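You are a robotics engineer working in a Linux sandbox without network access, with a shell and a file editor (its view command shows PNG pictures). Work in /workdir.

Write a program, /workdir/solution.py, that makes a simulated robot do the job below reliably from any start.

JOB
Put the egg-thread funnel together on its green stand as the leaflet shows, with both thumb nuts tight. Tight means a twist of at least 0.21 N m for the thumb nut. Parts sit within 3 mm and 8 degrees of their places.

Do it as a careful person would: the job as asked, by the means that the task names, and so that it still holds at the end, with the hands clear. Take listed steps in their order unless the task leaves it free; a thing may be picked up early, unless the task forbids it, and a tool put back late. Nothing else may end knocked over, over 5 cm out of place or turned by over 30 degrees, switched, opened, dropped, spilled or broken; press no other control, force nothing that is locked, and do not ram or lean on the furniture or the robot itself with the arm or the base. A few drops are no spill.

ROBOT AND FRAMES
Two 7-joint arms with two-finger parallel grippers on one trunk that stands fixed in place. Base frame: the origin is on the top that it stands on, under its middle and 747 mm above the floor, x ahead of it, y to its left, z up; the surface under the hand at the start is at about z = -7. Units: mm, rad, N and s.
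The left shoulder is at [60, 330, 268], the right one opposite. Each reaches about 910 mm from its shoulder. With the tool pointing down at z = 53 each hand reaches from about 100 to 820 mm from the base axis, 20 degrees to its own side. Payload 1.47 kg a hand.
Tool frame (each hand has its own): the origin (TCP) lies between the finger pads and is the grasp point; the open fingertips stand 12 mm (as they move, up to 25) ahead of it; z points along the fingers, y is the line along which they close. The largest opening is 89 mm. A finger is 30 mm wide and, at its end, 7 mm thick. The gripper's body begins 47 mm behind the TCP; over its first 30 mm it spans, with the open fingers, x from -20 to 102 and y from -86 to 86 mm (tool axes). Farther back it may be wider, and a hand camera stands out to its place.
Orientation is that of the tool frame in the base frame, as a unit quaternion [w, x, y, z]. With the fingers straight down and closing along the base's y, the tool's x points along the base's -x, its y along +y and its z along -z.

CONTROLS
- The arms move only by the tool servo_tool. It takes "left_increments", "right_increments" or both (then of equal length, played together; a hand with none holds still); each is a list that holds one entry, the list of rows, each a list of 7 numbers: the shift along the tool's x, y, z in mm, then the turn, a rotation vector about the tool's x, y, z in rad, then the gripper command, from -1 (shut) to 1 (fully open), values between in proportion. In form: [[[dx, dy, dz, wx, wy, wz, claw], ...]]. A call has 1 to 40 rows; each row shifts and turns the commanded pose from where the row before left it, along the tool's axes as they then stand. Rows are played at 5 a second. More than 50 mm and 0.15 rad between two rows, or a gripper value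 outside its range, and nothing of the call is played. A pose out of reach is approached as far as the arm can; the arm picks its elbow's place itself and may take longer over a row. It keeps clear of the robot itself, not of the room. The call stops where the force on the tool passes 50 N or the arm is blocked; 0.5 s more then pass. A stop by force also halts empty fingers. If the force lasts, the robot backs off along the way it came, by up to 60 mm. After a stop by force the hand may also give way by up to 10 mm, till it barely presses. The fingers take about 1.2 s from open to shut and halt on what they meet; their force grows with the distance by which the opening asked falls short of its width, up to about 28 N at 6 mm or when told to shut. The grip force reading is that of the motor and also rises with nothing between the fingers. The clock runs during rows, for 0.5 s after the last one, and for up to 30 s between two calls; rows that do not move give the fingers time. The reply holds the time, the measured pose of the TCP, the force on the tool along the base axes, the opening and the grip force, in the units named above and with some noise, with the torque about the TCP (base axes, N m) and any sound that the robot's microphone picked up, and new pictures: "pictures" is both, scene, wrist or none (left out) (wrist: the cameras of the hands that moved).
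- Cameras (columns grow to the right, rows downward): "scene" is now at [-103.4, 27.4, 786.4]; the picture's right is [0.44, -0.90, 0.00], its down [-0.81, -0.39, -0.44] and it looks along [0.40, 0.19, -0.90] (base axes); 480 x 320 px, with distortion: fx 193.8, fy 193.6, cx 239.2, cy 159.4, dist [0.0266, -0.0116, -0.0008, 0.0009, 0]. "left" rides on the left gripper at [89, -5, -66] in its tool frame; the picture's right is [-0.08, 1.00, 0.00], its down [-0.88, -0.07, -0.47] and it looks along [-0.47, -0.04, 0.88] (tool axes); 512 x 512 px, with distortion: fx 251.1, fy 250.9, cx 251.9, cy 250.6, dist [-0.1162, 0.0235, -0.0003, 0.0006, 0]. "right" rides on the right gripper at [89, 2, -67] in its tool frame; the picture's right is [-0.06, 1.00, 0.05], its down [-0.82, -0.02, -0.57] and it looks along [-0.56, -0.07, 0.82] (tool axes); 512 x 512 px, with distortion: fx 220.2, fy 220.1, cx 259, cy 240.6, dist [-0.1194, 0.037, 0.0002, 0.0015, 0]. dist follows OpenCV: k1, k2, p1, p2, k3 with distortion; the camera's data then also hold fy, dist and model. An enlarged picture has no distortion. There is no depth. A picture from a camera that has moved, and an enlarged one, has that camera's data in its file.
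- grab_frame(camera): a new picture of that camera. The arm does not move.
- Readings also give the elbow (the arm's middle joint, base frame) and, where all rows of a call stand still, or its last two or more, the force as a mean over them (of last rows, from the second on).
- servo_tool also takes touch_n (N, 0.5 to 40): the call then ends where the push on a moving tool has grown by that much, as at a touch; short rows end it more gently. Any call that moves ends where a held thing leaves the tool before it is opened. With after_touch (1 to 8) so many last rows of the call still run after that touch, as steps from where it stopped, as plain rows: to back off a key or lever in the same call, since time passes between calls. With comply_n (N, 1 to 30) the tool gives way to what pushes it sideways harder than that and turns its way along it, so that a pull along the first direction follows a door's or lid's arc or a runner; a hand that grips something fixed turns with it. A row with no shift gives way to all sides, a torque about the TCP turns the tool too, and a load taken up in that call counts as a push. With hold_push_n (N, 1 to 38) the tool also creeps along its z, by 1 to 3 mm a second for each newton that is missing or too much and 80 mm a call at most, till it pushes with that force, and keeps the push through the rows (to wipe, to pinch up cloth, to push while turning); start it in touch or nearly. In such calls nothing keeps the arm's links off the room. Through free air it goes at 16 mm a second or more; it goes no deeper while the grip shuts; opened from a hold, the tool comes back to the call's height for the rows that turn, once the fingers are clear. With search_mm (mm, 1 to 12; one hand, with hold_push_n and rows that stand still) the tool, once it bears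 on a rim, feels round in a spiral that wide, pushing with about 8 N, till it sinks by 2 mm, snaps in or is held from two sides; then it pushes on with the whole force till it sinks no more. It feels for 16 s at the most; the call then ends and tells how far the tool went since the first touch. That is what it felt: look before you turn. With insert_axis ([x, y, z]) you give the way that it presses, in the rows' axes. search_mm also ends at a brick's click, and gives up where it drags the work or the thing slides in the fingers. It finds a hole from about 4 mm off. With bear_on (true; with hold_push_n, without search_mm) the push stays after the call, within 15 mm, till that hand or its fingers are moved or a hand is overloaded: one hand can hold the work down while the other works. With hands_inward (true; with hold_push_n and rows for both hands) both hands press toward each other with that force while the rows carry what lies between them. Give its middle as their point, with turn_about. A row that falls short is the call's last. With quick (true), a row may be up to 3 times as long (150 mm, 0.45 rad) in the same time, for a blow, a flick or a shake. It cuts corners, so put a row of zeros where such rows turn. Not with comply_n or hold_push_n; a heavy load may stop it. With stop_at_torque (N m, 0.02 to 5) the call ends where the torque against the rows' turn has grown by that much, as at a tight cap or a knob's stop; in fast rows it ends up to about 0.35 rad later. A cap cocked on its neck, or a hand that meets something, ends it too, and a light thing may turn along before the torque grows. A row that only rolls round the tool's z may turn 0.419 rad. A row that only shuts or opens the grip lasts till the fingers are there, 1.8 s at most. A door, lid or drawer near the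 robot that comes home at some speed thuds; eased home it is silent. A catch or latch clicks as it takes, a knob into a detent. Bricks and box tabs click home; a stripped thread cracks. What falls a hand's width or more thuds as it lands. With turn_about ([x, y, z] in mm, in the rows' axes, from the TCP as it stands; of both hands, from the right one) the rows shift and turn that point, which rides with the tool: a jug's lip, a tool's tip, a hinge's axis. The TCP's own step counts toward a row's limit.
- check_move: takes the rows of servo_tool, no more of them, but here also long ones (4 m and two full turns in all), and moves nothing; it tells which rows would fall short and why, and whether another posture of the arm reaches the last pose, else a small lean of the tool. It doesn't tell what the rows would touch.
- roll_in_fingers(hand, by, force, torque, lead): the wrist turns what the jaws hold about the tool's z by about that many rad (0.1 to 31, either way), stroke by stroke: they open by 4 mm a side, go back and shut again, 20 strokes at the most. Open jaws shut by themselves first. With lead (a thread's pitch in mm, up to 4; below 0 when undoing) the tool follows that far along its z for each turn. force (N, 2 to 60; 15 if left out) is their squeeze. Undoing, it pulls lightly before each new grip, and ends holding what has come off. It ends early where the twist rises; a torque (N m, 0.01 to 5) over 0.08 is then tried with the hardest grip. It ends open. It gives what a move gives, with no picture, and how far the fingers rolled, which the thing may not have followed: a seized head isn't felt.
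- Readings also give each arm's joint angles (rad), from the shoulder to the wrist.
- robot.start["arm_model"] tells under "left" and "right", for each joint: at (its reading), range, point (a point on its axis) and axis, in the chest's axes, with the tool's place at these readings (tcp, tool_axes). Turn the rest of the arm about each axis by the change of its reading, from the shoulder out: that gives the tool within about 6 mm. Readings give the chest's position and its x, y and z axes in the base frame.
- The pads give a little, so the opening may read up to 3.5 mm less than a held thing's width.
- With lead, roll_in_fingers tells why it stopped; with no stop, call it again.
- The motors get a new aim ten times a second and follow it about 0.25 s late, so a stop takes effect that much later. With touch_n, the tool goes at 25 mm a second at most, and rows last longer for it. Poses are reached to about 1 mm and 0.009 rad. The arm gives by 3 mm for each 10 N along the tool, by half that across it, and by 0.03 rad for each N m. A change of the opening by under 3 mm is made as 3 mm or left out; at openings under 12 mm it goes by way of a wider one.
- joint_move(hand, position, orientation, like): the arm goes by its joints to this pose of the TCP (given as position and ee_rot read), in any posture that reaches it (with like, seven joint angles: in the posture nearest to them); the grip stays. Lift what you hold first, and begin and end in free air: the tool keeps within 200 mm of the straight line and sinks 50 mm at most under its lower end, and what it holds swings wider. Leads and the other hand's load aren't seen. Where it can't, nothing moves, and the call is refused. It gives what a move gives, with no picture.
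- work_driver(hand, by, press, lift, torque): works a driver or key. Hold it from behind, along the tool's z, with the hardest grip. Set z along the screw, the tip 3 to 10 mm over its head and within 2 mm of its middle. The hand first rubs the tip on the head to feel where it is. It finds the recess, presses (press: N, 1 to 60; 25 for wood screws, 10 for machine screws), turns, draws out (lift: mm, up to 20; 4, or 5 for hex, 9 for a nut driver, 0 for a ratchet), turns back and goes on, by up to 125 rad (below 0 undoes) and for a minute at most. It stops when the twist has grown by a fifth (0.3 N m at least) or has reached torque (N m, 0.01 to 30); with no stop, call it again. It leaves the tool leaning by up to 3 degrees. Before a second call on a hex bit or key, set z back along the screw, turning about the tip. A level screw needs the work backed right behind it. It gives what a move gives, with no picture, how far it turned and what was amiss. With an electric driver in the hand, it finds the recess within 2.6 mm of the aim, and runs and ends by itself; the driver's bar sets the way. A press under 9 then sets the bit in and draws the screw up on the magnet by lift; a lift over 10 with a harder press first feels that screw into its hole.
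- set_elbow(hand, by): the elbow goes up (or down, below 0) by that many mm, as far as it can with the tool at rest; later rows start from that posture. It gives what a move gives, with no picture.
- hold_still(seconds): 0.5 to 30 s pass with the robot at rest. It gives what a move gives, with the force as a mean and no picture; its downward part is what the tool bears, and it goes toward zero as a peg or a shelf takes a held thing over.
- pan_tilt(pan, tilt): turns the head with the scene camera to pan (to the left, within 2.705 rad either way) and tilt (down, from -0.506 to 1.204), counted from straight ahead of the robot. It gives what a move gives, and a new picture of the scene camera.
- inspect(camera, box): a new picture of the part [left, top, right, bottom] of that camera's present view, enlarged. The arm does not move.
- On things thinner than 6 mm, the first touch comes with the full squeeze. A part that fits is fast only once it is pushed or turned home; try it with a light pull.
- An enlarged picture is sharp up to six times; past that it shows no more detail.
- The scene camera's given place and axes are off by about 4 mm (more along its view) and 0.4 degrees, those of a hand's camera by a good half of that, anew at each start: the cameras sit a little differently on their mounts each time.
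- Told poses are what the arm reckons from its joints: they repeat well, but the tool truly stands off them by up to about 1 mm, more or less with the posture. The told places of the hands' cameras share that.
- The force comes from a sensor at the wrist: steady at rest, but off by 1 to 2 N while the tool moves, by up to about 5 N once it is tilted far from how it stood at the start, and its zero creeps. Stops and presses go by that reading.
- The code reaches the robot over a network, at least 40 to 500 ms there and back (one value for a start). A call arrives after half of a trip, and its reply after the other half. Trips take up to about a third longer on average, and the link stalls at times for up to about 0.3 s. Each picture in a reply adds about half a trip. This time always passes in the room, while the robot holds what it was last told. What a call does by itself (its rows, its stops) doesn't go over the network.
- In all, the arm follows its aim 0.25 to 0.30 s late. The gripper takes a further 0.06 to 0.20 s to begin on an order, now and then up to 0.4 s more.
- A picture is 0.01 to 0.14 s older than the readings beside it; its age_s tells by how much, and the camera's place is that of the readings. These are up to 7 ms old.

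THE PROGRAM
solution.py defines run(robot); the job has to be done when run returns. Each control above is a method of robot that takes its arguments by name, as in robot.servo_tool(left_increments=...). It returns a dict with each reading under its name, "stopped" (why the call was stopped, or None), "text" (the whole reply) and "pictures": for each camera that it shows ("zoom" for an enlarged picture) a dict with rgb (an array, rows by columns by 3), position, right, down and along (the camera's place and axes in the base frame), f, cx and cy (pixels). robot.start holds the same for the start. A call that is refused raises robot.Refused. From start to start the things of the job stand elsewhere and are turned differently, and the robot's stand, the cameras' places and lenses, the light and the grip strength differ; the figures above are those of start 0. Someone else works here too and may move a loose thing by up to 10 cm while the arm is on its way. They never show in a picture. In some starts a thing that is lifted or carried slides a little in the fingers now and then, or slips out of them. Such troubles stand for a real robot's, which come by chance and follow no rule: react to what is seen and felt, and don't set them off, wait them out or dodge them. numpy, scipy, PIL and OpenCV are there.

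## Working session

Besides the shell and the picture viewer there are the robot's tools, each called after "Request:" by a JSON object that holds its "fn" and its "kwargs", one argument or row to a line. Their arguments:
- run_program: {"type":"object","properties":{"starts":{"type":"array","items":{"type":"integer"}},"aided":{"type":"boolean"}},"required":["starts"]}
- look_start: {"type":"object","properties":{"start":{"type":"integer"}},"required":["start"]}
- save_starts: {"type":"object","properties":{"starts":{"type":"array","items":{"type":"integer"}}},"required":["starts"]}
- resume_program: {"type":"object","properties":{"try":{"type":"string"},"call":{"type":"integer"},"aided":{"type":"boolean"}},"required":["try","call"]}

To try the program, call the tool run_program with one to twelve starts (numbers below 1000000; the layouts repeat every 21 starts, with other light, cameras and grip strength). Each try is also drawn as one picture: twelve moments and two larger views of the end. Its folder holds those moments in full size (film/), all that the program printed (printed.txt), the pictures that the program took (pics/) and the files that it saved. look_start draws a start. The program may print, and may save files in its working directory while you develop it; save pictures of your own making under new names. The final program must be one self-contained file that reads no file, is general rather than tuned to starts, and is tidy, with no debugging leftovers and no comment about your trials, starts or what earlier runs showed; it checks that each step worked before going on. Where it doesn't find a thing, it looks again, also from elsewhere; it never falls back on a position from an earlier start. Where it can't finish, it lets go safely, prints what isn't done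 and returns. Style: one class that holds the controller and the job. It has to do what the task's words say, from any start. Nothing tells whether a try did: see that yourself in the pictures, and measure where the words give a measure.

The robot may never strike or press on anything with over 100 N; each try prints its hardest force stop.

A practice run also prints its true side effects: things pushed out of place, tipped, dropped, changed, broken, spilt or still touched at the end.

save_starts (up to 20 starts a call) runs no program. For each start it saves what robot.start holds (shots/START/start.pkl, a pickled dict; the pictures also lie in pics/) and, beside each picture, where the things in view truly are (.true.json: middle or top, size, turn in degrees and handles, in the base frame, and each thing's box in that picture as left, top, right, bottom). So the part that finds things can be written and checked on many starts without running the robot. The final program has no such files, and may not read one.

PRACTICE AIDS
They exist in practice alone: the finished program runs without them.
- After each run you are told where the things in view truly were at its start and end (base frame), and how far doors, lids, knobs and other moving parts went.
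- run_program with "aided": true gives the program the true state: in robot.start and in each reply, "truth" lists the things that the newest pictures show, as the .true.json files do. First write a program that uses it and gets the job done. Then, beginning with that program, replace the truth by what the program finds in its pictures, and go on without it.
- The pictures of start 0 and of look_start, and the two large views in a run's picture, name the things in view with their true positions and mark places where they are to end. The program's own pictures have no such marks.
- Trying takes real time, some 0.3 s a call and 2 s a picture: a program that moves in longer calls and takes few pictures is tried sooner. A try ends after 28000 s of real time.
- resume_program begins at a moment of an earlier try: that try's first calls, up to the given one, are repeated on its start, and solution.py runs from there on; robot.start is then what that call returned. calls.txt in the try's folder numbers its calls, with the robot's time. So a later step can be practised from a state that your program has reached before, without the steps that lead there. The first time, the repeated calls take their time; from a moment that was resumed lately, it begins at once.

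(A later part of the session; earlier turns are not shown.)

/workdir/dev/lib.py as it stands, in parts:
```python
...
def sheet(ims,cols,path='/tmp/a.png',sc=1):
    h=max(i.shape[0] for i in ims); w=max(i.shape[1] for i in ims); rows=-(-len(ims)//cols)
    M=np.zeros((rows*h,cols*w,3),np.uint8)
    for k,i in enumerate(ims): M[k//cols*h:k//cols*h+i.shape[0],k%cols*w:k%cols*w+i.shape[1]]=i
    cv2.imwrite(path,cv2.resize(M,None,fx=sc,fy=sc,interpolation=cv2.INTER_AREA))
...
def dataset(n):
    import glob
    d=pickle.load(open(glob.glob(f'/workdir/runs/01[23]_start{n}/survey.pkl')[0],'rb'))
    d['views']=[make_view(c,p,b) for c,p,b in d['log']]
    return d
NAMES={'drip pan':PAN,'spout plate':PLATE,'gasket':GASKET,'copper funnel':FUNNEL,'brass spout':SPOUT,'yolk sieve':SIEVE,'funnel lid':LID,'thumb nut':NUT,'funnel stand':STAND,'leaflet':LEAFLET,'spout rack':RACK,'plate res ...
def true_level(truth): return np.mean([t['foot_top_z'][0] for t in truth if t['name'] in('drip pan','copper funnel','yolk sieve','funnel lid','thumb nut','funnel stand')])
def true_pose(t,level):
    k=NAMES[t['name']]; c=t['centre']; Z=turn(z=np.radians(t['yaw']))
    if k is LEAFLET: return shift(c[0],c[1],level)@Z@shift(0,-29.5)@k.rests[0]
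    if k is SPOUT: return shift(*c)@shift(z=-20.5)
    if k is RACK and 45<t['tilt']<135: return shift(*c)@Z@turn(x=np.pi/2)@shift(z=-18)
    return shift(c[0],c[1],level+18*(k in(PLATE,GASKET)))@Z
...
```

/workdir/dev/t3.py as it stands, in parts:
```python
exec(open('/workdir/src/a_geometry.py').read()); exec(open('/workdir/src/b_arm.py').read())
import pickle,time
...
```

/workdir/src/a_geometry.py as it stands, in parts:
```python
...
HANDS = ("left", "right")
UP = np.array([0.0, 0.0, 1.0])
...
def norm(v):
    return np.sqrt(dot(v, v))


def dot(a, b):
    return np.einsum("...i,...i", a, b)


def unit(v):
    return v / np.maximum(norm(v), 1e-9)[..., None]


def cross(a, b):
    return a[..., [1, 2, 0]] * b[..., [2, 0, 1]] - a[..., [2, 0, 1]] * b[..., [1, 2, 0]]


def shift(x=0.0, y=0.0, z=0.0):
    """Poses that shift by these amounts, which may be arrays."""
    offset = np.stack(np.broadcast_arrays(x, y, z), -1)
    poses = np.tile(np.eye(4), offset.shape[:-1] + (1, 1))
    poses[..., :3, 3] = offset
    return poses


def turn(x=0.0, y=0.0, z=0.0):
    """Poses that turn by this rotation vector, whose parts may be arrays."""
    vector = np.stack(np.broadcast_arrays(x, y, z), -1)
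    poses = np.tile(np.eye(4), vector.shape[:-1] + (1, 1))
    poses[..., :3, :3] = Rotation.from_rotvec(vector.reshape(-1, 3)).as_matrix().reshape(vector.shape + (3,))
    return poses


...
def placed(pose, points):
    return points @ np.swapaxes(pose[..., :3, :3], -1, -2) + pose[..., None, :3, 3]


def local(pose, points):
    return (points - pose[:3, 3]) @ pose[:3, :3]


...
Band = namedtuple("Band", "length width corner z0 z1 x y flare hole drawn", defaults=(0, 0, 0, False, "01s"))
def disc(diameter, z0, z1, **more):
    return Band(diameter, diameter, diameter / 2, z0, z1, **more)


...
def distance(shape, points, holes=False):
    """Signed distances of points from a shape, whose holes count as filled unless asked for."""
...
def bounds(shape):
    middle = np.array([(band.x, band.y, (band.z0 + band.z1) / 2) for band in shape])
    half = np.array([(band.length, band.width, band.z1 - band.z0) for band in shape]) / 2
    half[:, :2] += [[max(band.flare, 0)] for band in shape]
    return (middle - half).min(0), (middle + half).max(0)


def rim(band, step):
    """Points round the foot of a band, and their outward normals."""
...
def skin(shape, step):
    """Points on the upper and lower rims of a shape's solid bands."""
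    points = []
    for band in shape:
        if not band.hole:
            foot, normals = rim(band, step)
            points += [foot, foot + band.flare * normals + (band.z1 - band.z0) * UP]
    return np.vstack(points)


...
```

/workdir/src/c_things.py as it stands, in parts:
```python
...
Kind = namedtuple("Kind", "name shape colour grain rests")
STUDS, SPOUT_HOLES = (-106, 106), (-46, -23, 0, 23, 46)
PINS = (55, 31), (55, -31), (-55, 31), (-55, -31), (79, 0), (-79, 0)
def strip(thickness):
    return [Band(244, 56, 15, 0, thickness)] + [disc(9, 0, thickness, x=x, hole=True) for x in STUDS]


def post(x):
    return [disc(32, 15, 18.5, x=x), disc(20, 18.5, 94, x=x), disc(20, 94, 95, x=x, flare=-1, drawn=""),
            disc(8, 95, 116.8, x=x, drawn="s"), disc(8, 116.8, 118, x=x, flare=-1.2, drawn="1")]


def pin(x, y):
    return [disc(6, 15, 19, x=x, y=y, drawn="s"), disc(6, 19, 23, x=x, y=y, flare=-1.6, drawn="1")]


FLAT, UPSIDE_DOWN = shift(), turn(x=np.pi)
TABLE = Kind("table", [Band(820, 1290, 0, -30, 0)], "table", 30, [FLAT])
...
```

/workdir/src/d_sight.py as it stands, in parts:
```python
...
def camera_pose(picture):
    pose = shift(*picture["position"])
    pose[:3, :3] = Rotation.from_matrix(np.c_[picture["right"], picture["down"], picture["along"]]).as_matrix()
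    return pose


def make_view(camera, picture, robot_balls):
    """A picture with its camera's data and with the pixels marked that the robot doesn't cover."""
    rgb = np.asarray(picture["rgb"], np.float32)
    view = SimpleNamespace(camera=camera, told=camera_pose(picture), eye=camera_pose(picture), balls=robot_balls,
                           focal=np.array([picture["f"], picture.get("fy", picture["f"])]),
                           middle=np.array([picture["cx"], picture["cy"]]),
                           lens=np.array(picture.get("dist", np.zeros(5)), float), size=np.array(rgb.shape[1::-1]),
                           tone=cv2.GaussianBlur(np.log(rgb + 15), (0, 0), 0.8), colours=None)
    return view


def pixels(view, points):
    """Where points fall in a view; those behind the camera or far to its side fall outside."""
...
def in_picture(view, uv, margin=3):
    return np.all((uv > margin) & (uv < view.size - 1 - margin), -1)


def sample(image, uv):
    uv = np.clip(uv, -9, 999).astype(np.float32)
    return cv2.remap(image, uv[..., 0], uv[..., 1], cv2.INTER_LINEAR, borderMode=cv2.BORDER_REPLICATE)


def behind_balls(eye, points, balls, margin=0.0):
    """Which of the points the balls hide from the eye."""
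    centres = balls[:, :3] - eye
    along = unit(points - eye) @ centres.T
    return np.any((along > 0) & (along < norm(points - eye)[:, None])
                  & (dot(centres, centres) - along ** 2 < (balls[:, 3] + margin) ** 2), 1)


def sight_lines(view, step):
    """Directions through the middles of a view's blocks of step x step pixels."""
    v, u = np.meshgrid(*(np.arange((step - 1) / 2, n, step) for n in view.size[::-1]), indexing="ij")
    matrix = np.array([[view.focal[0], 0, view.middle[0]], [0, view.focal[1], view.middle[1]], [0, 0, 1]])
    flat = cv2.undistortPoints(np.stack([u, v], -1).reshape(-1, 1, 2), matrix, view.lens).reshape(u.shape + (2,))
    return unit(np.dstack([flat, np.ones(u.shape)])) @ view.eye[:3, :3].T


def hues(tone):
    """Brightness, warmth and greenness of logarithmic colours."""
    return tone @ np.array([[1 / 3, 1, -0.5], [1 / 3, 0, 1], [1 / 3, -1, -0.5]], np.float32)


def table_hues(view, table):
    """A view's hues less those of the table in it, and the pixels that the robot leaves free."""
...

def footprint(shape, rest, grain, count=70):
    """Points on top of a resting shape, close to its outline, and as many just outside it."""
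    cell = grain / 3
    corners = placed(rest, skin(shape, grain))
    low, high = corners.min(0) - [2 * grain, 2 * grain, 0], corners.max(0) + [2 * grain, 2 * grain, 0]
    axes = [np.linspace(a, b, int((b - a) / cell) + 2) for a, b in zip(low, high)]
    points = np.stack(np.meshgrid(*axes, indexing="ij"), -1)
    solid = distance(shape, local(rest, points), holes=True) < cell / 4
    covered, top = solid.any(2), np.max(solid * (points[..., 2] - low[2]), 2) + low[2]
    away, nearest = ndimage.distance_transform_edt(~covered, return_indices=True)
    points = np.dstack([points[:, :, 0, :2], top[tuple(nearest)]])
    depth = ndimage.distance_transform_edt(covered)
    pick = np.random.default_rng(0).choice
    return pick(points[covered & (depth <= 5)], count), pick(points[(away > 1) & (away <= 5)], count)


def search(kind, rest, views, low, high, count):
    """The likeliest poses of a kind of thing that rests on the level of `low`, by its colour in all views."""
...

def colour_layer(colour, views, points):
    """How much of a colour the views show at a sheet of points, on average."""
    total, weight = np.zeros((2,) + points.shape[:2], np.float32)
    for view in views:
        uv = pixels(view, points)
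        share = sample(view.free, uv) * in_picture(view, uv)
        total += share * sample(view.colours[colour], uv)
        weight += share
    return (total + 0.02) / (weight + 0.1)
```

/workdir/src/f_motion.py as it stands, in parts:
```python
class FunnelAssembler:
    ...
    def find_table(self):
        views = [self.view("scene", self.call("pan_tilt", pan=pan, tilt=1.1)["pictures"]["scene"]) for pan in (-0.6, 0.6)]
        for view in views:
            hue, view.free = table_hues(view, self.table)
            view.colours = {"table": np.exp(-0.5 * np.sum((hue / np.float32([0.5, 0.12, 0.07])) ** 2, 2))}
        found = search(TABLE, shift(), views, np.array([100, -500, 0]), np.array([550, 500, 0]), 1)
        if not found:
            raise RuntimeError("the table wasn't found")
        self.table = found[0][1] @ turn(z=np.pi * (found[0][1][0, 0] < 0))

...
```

View /tmp/a.png

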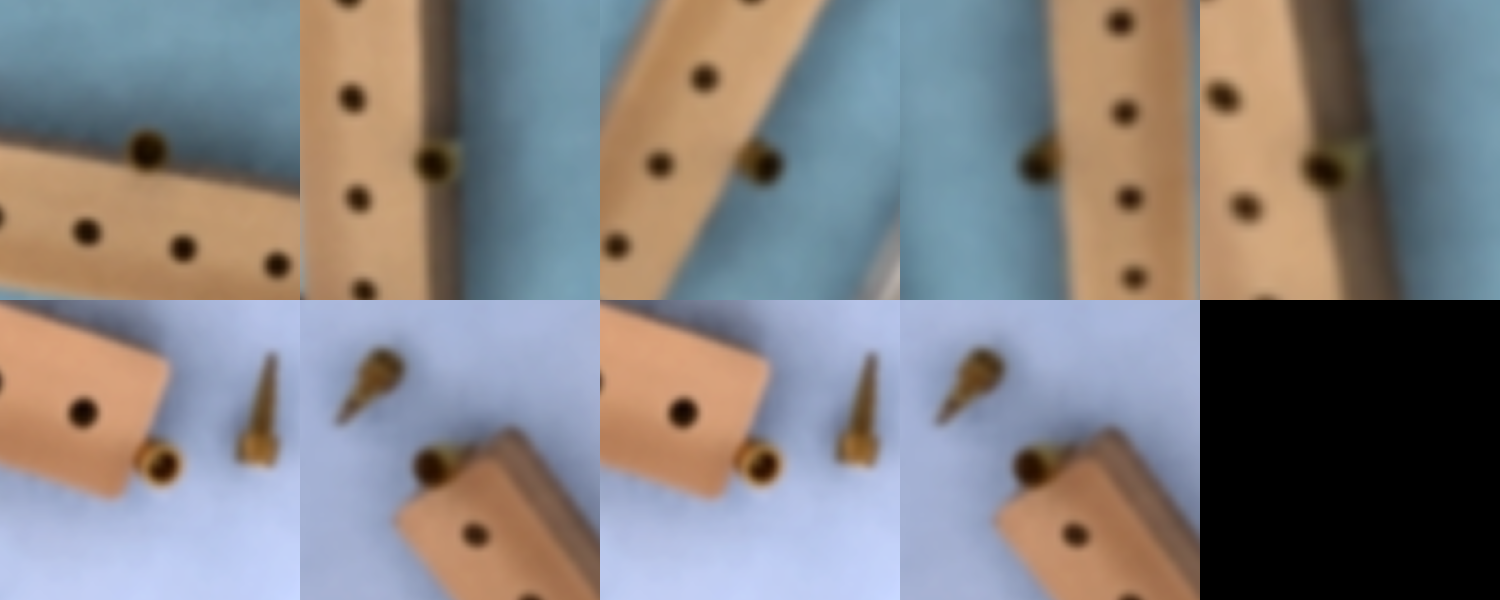

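```bash
cd /workdir && python - <<'EOF'
s=open('src/c_things.py').read()
i=s.index('FLAT, UPSIDE_DOWN')
s=s[:i]+'''FLAT = shift()
TABLE = Kind("table", [Band(820, 1290, 0, -30, 0)], "table", 30, [FLAT])
LEAFLET = Kind("leaflet", [Band(420, 297, 0, -1, 0, drawn="1"), Band(416, 150, 0, -60, -1, drawn=""),
                           Band(416, 80, 0, -130, -1, y=-40, drawn="")], "pale", 24, [shift(z=132.5) @ turn(x=1.103)])
STAND = Kind("stand", [Band(270, 110, 5, 4.5, 8.5), Band(266, 106, 4, 0, 15, drawn="")]
             + [band for x in STUDS for band in post(x)] + [band for place in PINS for band in pin(*place)],
             "green", 12, [FLAT])
RACK = Kind("spout rack", [Band(192, 52, 2, 0, 36)], "wood", 12, [FLAT, shift(z=26) @ turn(x=np.pi / 2)])
REST = Kind("plate rest", [Band(162, 140, 0, 0, 4, drawn="1")] + [Band(12, 140, 0, 4, 18, x=x, drawn="1") for x in (-75, 75)],
            "wood", 12, [FLAT])
PAN = Kind("drip pan", [Band(150, 54, 5, 0, 26), Band(145, 49, 0, 2.5, 26, hole=True, drawn="1")], "pale", 9, [FLAT])
PLATE = Kind("spout plate", strip(8) + [disc(9.4, 0, 8, x=x, hole=True) for x in SPOUT_HOLES], "pale", 9,
             [shift(z=18), FLAT])
GASKET = Kind("gasket", strip(4) + [Band(120, 40, 0, 0, 4, hole=True)], "red", 9, [shift(z=18), FLAT])
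FUNNEL = Kind("funnel", strip(2) + [Band(125, 45, 3, 2, 60), Band(120, 40, 0, 0, 60, hole=True)], "copper", 9, [FLAT])
SIEVE = Kind("sieve", [Band(117, 37, 3, 0, 25, drawn="0"), Band(130, 50, 5, 25, 36),
                       Band(114, 34, 0, 2, 36, hole=True, drawn="1")], "pale", 9, [FLAT])
LID = Kind("lid", [Band(112, 32, 2, 0, 7, drawn=""), Band(130, 50, 5, 7, 10), disc(20, 10, 29, drawn="s"),
                   disc(20, 29, 32, flare=-3)], "copper", 9, [FLAT])
NUT = Kind("thumb nut", [disc(18, 0, 7, drawn="0s"), disc(29, 7, 18.5), disc(29, 18.5, 20, flare=-1.5, drawn="")],
           "black", 6, [FLAT])
SPOUT = Kind("spout", [disc(3.2, 0, 21, flare=2.8, drawn="0s"), disc(8.8, 21, 30, drawn="s"), disc(16, 30, 41),
                       disc(11, 32, 41, hole=True, drawn="1")], "brass", 4.5,
             [shift(-20, 0, 1.7) @ turn(y=1.385), shift(z=5.5)])
INVENTORY = [LEAFLET, STAND, GASKET, FUNNEL, PLATE, RACK, REST, PAN, SIEVE, LID] + 2 * [NUT] + 5 * [SPOUT]

# The least and the most brightness, warmth and greenness of each colour, counted from the table's
COLOURS = {"table": ((-0.3, -0.05, -0.03), (0.3, 0.05, 0.03)), "green": ((-1.1, -0.2, 0.1), (0.0, 0.25, 0.4)),
           "pale": ((-0.7, 0.22, -0.13), (0.7, 0.52, 0.07)), "black": ((-2.5, 0.05, -0.13), (-0.85, 0.4, 0.02)),
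           "wood": ((-0.6, 0.62, -0.06), (0.3, 1.1, 0.1)), "copper": ((-1.7, 0.7, -0.35), (-0.25, 2.2, 0.15)),
           "red": ((-1.0, 0.85, -1.2), (-0.2, 2.4, -0.18)), "brass": ((-1.3, 0.45, 0.0), (-0.1, 1.5, 0.3))}

MAST = [disc(114, -20, 55), disc(80, 55, 95), Band(205, 62, 5, 90, 116, x=-28), Band(80, 44, 20, 116, 900, x=-40)]
MAST_BALLS = np.array([(0, 0, 15, 58), (45, 0, 100, 38), (0, 0, 85, 42), (-60, 0, 100, 40)]
                      + [(-25, 0, z, 28) for z in range(130, 700, 35)], float)
ARM_FOOT = [Band(172, 136, 0, -20, 0, x=-4), disc(126, 0, 12), Band(50, 56, 0, 10, 55, x=-70)]
WALLS = [Band(3000, 1000, 0, -1000, 2000, y=1145), Band(1000, 3000, 0, -1000, 2000, x=930)]
GROUND = [Band(4000, 4000, 0, -1000, 0)]
TALLEST = 275


def make_thing(kind, pose):
    return SimpleNamespace(kind=kind, pose=pose, support=0.0)


def middle(thing):
    return placed(thing.pose, np.mean(bounds(thing.kind.shape), 0))[0]


'''
open('src/c_things.py','w').write(s)

s=open('src/d_sight.py').read()
s=s.replace('''    """A picture with its camera's data and with the pixels marked that the robot doesn't cover."""
    rgb = np.asarray(picture["rgb"], np.float32)
    view = SimpleNamespace(camera=camera, told=camera_pose(picture), eye=camera_pose(picture), balls=robot_balls,
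                           focal=np.array([picture["f"], picture.get("fy", picture["f"])]),
                           middle=np.array([picture["cx"], picture["cy"]]),
                           lens=np.array(picture.get("dist", np.zeros(5)), float), size=np.array(rgb.shape[1::-1]),
                           tone=cv2.GaussianBlur(np.log(rgb + 15), (0, 0), 0.8), colours=None)
    return view
''','''    """A picture in logarithmic colours, with its camera's data and balls round the robot as it stood."""
    rgb = np.asarray(picture["rgb"], np.float32)
    return SimpleNamespace(camera=camera, told=camera_pose(picture), eye=camera_pose(picture), balls=robot_balls,
                           focal=np.array([picture["f"], picture.get("fy", picture["f"])]),
                           middle=np.array([picture["cx"], picture["cy"]]),
                           lens=np.array(picture.get("dist", np.zeros(5)), float), size=np.array(rgb.shape[1::-1]),
                           tone=cv2.GaussianBlur(np.log(rgb + 15), (0, 0), 0.8), hue=None, free=None)
''')
i=s.index('def hues(tone)'); j=s.index('def footprint')
s=s[:i]+'''# Finding things by colour

def read_colours(view, table):
    """Gives a view its hues, counted from the table's, and marks the pixels that the robot leaves free."""
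    lines, eye = sight_lines(view, 4), view.eye[:3, 3]
    free = ~behind_balls(eye, eye + 3000 * lines.reshape(-1, 3), view.balls, 2).reshape(lines.shape[:2])
    ground = local(table, eye + lines * ((table[2, 3] - eye[2]) / np.minimum(lines[..., 2:], -1e-3)))
    view.hue = view.tone @ np.float32([[1 / 3, 1, -0.5], [1 / 3, 0, 1], [1 / 3, -1, -0.5]])
    top = cv2.resize(view.hue, free.shape[::-1], interpolation=cv2.INTER_AREA)[free & (distance(TABLE.shape, ground) < 1)]
    view.free = cv2.resize(np.float32(free * (len(top) > 200)), view.size, interpolation=cv2.INTER_NEAREST)
    if len(top) > 200:
        usual = np.median(top[top[:, 1] <= np.median(top[:, 1])], 0)
        for _ in range(5):
            usual = np.average(top, 0, np.exp(-np.sum(((top - usual) / (0.4, 0.15, 0.08)) ** 2, 1)) + 1e-9)
        view.hue -= np.float32(usual)


def cover(views, shape, pose):
    """Takes the pixels that a known solid fills out of the search."""
    for view in views:
        for band in shape:
            uv = pixels(view, placed(pose, skin([band], 20))) if not band.hole else np.zeros((0, 2))
            if in_picture(view, uv, -50).any():
                cv2.fillConvexPoly(view.free, cv2.convexHull(np.int32(np.round(uv))), 0)


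def colour_layer(colour, views, points):
    """How much of a colour the views show at a sheet of points, on average."""
    total, weight = np.zeros((2,) + points.shape[:2], np.float32)
    low, high = np.float32(COLOURS[colour])
    for view in views:
        excess = (view.hue - np.clip(view.hue, low, high)) / np.float32([0.25, 0.1, 0.05])
        uv = pixels(view, points)
        share = sample(view.free, uv) * in_picture(view, uv)
        total += share * sample(np.exp(-dot(excess, excess)), uv)
        weight += share
    return (total + 0.02) / (weight + 0.1)


'''+s[j:s.index('def colour_layer')]
s=s.replace('''    points = [] ''','''    points = [] ''')
open('src/d_sight.py','w').write(s)
s=open('src/a_geometry.py').read()
s=s.replace('''    """Points on the upper and lower rims of a shape's solid bands."""
    points = []''','''    """Points on the upper and lower rims of a shape's solid bands."""
    points = []''')
open('src/a_geometry.py','w').write(s)
s=open('src/f_motion.py').read()
s=s.replace('''            hue, view.free = table_hues(view, self.table)
            view.colours = {"table": np.exp(-0.5 * np.sum((hue / np.float32([0.5, 0.12, 0.07])) ** 2, 2))}
''','''            read_colours(view, self.table)
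''')
open('src/f_motion.py','w').write(s)
EOF
cat > src/e_fit.py <<'EOF'
# Fitting things to edges

RESTING, FREE = np.array([6, 6, 0.3, 0.002, 0.002, 0.15]), np.array([6, 6, 4, 0.15, 0.15, 0.15])


def hidden(shape, points, eye):
    """Which of the points a shape hides from the eye."""
    way = eye - points + 1e-9
    ends = (np.array(bounds(shape))[:, None] - points) / way
    first, last = np.maximum(ends.min(0).max(1), 0.7 / norm(way)), np.minimum(ends.max(0).min(1), 1)
    crossed = first < last
    if crossed.any():
        along = first[crossed, None] + (last - first)[crossed, None] * np.linspace(0, 1, 32) ** 1.5
        probes = points[crossed, None] + along[..., None] * way[crossed, None]
        crossed[crossed] = np.any(distance(shape, probes, holes=True) < -0.3, 1)
    return crossed


def edges(shape, eye, step, pixel):
    """Points on those edges of a shape that face the eye, and their tangents."""
    found = []
    for band in shape:
        height, axis = band.z1 - band.z0, eye[:2] - (band.x, band.y)
        foot, normal = rim(band, step)
        rise, tangent = band.flare * normal + height * UP, cross(UP, normal)
        wall_seen = (dot(normal - UP * band.flare / height, eye - foot) > 0) != band.hole
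        apart = np.abs(dot(rise, unit(cross(tangent, eye - foot)))) > 3 * pixel
        for end, points, face_seen in (("0", foot, eye[2] < band.z0), ("1", foot + rise, eye[2] > band.z1)):
            keep = (end in band.drawn) & ((wall_seen != face_seen) | wall_seen & (apart | band.hole))
            found.append((points[keep], tangent[keep]))
        lean = (band.corner + band.flare * (eye[2] - band.z0) / height) / norm(axis)
        if "s" in band.drawn and band.length == 2 * band.corner and not band.hole and abs(lean) < 1:
            share = np.linspace(0, 1, 2 * max(2, int(height / step)) + 1)[1::2, None]
            for angle in np.arctan2(axis[1], axis[0]) + np.array([1, -1]) * np.arccos(lean):
                normal = np.array([np.cos(angle), np.sin(angle), 0])
                rise = band.flare * normal + height * UP
                found.append(((band.x, band.y, band.z0) + band.corner * normal + share * rise, unit(rise) + 0 * share))
    return [np.concatenate(part) for part in zip(*found)]


def visible_edges(view, thing, scene):
    """Points and tangents of the edges of a thing that neither it, the robot nor the (shape, pose) pairs hide."""
    shape, eye = thing.kind.shape, view.eye[:3, 3]
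    pixel = norm(eye - middle(thing)) / view.focal[0]
    step = max(np.ptp(bounds(shape), axis=0).max() / 70, 2.5 * pixel)
    points, tangents = edges(shape, local(thing.pose, eye), step, pixel)
    points, tangents = placed(thing.pose, points), tangents @ thing.pose[:3, :3].T
    keep = in_picture(view, pixels(view, points), 5) & ~behind_balls(eye, points, view.balls, 1)
    for shape, pose in [(shape, thing.pose)] + scene:
        if keep.any():
            keep[keep] = ~hidden(shape, local(pose, points[keep]), local(pose, eye))
    return points[keep], tangents[keep]


def steps_across(view, points, tangents, spread):
    """For each edge point: pixels across its edge per mm, and offsets and strengths of nearby steps in colour."""
    uv = pixels(view, points)
    along = unit(pixels(view, points + 0.1 * tangents) - uv)
    across = along[:, ::-1] * (1, -1)
    slope = np.stack([dot(pixels(view, points + 0.1 * axis) - uv, across) / 0.1 for axis in np.eye(3)], -1)
    width = max(spread * np.median(norm(slope)), 0.9)
    offsets = np.arange(-int(5 * width) - 4, int(5 * width) + 5) / 2
    line = uv[:, None] + offsets[:, None] * across[:, None]
    before, profile, after = (sample(view.tone, line + side * along[:, None]) for side in (-1.2, 0, 1.2))
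    profile = (before + profile + after) / 3
    change = norm(profile[:, 2:] - profile[:, :-2])
    a, b, c = change[:, :-2], change[:, 1:-1], change[:, 2:]
    strength = np.where((b > a) & (b >= c), np.maximum(b - 0.5 * norm(after - before)[:, 2:-2], 0), 0)
    offsets = offsets[2:-2] + 0.25 * (a - c) / np.minimum(a - 2 * b + c, -1e-9)
    best = np.argsort(-strength, 1)[:, :4]
    return slope, np.take_along_axis(offsets, best, 1), np.take_along_axis(strength, best, 1), width


def twists(points, slope, centre, axes):
    """Pixels that edge points move for shifts along and turns about axes through a centre."""
    return np.c_[slope @ axes, cross(points - centre, slope) @ axes]


def fit(things, views, scene, slack, spreads, axes=np.eye(3), mount_slack=1e-6):
    """Moves things, within their slack along and about the axes, till their edges lie on those in the views.

    Each spread is one round's reach in mm. Sets each thing's support, the share of its edges that were
    found, and returns by how much the hand cameras seem to sit off their assumed places.
    """
    count = len(things) + len(HANDS)
    stiffness = np.r_[np.resize(slack, 6 * len(things)), np.resize(mount_slack, 12)] ** -2.0
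    total, errors = np.zeros(6 * count), {hand: shift() for hand in HANDS}
    for spread in spreads:
        terms = []
        for i, thing in enumerate(things):
            others = scene + [(other.kind.shape, other.pose) for other in things if other is not thing]
            for view in views:
                points, tangents = visible_edges(view, thing, others) if in_sight(view, thing) else ((), ())
                if len(points) > 3:
                    slope, *steps = steps_across(view, points, tangents, spread)
                    columns = np.r_[6 * i + np.arange(6), 6 * (len(things) + HANDS.index(view.camera)) + np.arange(6)]
                    terms.append((i, columns, *steps, np.c_[twists(points, slope, middle(thing), axes),
                                                            -twists(points, slope, view.eye[:3, 3], view.eye[:3, :3])]))
        change = np.zeros(6 * count)
        for _ in range(4):
            matrix, pull, found = np.diag(stiffness), -stiffness * (total + change), np.zeros((2, len(things)))
            for i, columns, offsets, strengths, width, moves in terms:
                misses = offsets - (moves @ change[columns])[:, None]
                weights = strengths ** 2 / (strengths ** 2 + 0.05 ** 2) * np.exp(-0.5 * (misses / width) ** 2)
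                best = np.arange(len(misses)), np.argmax(weights * np.sqrt(strengths), 1)
                weighted = moves.T * weights[best] * 0.3 / (width ** 2 + 1)
                matrix[np.ix_(columns, columns)] += weighted @ moves
                pull[columns] += weighted @ misses[best]
                found[:, i] += weights[best].sum(), len(misses)
            change += np.linalg.solve(matrix, pull)
        total += change
        for thing, step, support in zip(things, change.reshape(-1, 6), found[0] / (found[1] + 5)):
            centre = middle(thing)
            thing.pose = shift(*centre + axes @ step[:3]) @ turn(*axes @ step[3:]) @ shift(*-centre) @ thing.pose
            thing.support = support
        for hand, step in zip(HANDS, change.reshape(-1, 6)[len(things):]):
            errors[hand] = errors[hand] @ shift(*step[:3]) @ turn(*step[3:])
            for view in views:
                view.eye = view.eye @ shift(*step[:3]) @ turn(*step[3:]) if view.camera == hand else view.eye
    return errors


def in_sight(view, thing):
    """Whether a view may show a thing, and not from too flat an angle."""
    size, way = norm(np.ptp(bounds(thing.kind.shape), axis=0)) / 2, view.eye[:3, 3] - middle(thing)
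    near = in_picture(view, pixels(view, middle(thing)), -size * view.focal[0] / norm(way))
    return near and (norm(way) < 350 or unit(way)[2] > 0.6)


def candidates(kind, views, scene, low, high, count):
    """Things of a kind that the views may show between two corners, the likeliest first."""
    rated = []
    for rest in kind.rests:
        for score, pose in search(kind, rest, views, low, high, count):
            thing = make_thing(kind, pose)
            fit([thing], views, scene, FREE if kind is LEAFLET else RESTING + 3 * (np.arange(6) == 2), np.array([0.5, 0.25, 0.1]) * kind.grain)
            thing.score = score
            rated.append((score + thing.support, thing))
    return sorted(rated, key=lambda pair: -pair[0])


EOF
cat > dev/t7.py <<'EOF'
exec(open('/workdir/dev/lib.py').read())
for s in map(int,sys.argv[1:]):
    t0=time.time(); d=dataset(s); lv=true_level(d['truth']); T=d['table']; views=d['views'][2:]
    scene=[(MAST,shift())]+[(ARM_FOOT,shift(60,y)) for y in (330,-330)]
    for v in views: read_colours(v,T)
    for sh,P in scene: cover(views,sh,P)
    low,high=T[:3,3]-[410,645,5],T[:3,3]+[410,645,0]; out=[]
    for k in dict((k.name,k) for k in INVENTORY).values():
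        n=sum(k is j for j in INVENTORY); t1=time.time()
        C=candidates(k,views,scene,low,high,n+2); tr=[t for t in d['truth'] if NAMES[t['name']] is k]
        def err(th):
            if k is LEAFLET: return norm(th.pose[:3,3]-true_pose(tr[0],lv)[:3,3])
            return min(norm(middle(th)-t['centre']) for t in tr)
        keep=[]
        for sc,th in C:
            if all(norm(middle(th)-middle(o))>15 for o in keep): keep.append(th)
        out.append('%s[%.0fs] '%(k.name.split()[-1],time.time()-t1)+' '.join('%s%.2f+%.2f:%.0f'%('|' if i==n else '',th.score,th.support,err(th)) for i,th in enumerate(keep[:n+1])))
        for th in keep[:n]: scene.append((k.shape,th.pose)); cover(views,k.shape,th.pose)
    print(s,'; '.join(out),'%.0f s'%(time.time()-t0),flush=True)
EOF
export OMP_NUM_THREADS=1 OPENBLAS_NUM_THREADS=1; (python dev/t7.py 0 1 > /tmp/o1 2>&1 & python dev/t7.py 6 10 > /tmp/o2 2>&1; wait); cat /tmp/o1 /tmp/o2
```

```text
/workdir/src/d_sight.py:77: RuntimeWarning: invalid value encountered in cast
  cv2.fillConvexPoly(view.free, cv2.convexHull(np.int32(np.round(uv))), 0)
0 leaflet[2s] 0.45+0.60:9 |0.39+0.40:79; stand[1s] 0.71+0.53:3 |0.51+0.23:38; gasket[2s] 0.45+0.49:2 |0.23+0.11:91; funnel[1s] 0.35+0.52:4 |0.33+0.07:98; plate[2s] 0.80+0.41:4 |0.64+0.18:668; rack[1s] 0.68+0.63:1 |0.44+0.24:555; rest[1s] 0.30+0.23:50 |0.27+0.15:46; pan[1s] 0.63+0.56:4 |0.51+0.32:190; sieve[1s] 0.71+0.46:1 |0.42+0.09:303; lid[1s] 0.70+0.61:4 |0.50+0.19:307; nut[1s] 0.55+0.62:2 0.47+0.60:2 |0.38+0.29:787; spout[6s] 0.53+0.44:3 0.45+0.28:236 0.46+0.20:226 0.49+0.15:352 0.46+0.15:254 |0.48+0.13:239 62 s
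1 leaflet[2s] 0.49+0.55:8 |0.36+0.39:44; stand[2s] 0.71+0.58:1 |0.53+0.25:39; gasket[2s] 0.76+0.68:5 |0.38+0.49:174; funnel[1s] 0.42+0.60:3 |0.32+0.07:139; plate[3s] 0.89+0.59:3 |0.56+0.20:662; rack[1s] 0.76+0.69:1 |0.50+0.22:60; rest[1s] 0.15+0.38:782 |0.19+0.05:422; pan[1s] 0.72+0.54:3 |0.52+0.39:105; sieve[1s] 0.79+0.59:1 |0.40+0.27:266; lid[1s] 0.81+0.69:2 |0.65+0.39:678; nut[1s] 0.75+0.80:2 0.71+0.77:2 |0.29+0.18:486; spout[7s] 0.49+0.52:0 0.49+0.45:2 0.56+0.38:4 0.48+0.45:2 0.47+0.42:1 |0.43+0.19:27 64 s
/workdir/src/d_sight.py:77: RuntimeWarning: invalid value encountered in cast
  cv2.fillConvexPoly(view.free, cv2.convexHull(np.int32(np.round(uv))), 0)
6 leaflet[2s] 0.52+0.60:8 |0.37+0.49:108; stand[2s] 0.80+0.58:1 |0.56+0.24:39; gasket[2s] 0.75+0.37:3 |0.31+0.09:113; funnel[1s] 0.37+0.44:4 |0.34+0.07:527; plate[2s] 0.79+0.35:2 |0.66+0.18:27; rack[1s] 0.73+0.75:1 |0.36+0.12:65; rest[1s] 0.29+0.48:5 |0.26+0.23:23; pan[1s] 0.64+0.66:4 |0.46+0.38:347; sieve[1s] 0.74+0.68:1 |0.39+0.25:153; lid[1s] 0.81+0.72:2 |0.39+0.13:38; nut[1s] 0.75+0.85:2 0.66+0.82:1 |0.33+0.20:130; spout[6s] 0.58+0.53:1 0.57+0.44:2 0.51+0.46:2 0.48+0.48:2 0.46+0.22:17 |0.45+0.14:30 56 s
10 leaflet[2s] 0.43+0.61:11 |0.34+0.50:883; stand[2s] 0.66+0.60:3 |0.51+0.23:39; gasket[3s] 0.85+0.70:2 |0.34+0.10:154; funnel[2s] 0.57+0.59:2 |0.43+0.20:343; plate[3s] 0.88+0.57:2 |0.73+0.36:23; rack[1s] 0.76+0.69:1 |0.56+0.31:24; rest[1s] 0.26+0.17:44 |0.25+0.11:69; pan[1s] 0.67+0.65:2 |0.46+0.33:173; sieve[1s] 0.71+0.58:2 |0.42+0.23:525; lid[1s] 0.62+0.68:2 |0.44+0.24:658; nut[1s] 0.65+0.80:2 0.70+0.70:3 |0.40+0.16:720; spout[7s] 0.57+0.48:3 0.43+0.51:3 0.43+0.47:2 0.43+0.46:1 0.43+0.27:8 |0.52+0.15:371 74 s
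```

```bash
cd /workdir && sed -i 's/cv2.convexHull(np.int32(np.round(uv)))/cv2.convexHull(np.int32(np.clip(uv, -5000, 5000).round()))/' src/d_sight.py && cat > dev/t8.py <<'EOF'
exec(open('/workdir/dev/lib.py').read())
ims=[]
for s in map(int,sys.argv[1:]):
    d=dataset(s); lv=true_level(d['truth']); T=d['table']; views=d['views'][2:]; t0=time.time()
    for v in views: read_colours(v,T)
    print(time.time()-t0)
    for y in (330,-330): cover(views,ARM_FOOT,shift(60,y))
    for t in d['truth']:
        k=NAMES[t['name']]
        if k not in (SPOUT,NUT,REST): cover(views,k.shape,true_pose(t,lv))
    print(time.time()-t0)
    x,y=np.meshgrid(T[0,3]+np.arange(410,-410,-1.6),T[1,3]+np.arange(645,-645,-1.6),indexing='ij'); P=np.dstack([x,y,0*x+lv+8])
    L=np.dstack([colour_layer(c,views,P) for c in('black','wood','brass')]); im=(L*255).astype(np.uint8)
    for t in d['truth']:
        if 'spout'==NAMES[t['name']].name: cv2.circle(im,(int((T[1,3]+645-t['centre'][1])/1.6),int((T[0,3]+410-t['centre'][0])/1.6)),20,(255,255,255))
    ims.append(im)
sheet(ims,2)
EOF
python dev/t8.py 0 1 6 10
```

```text
0.5856764316558838
0.7231261730194092
0.6920523643493652
0.8605260848999023
0.587519645690918
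0.7454001903533936
0.7588541507720947
0.9346413612365723
```

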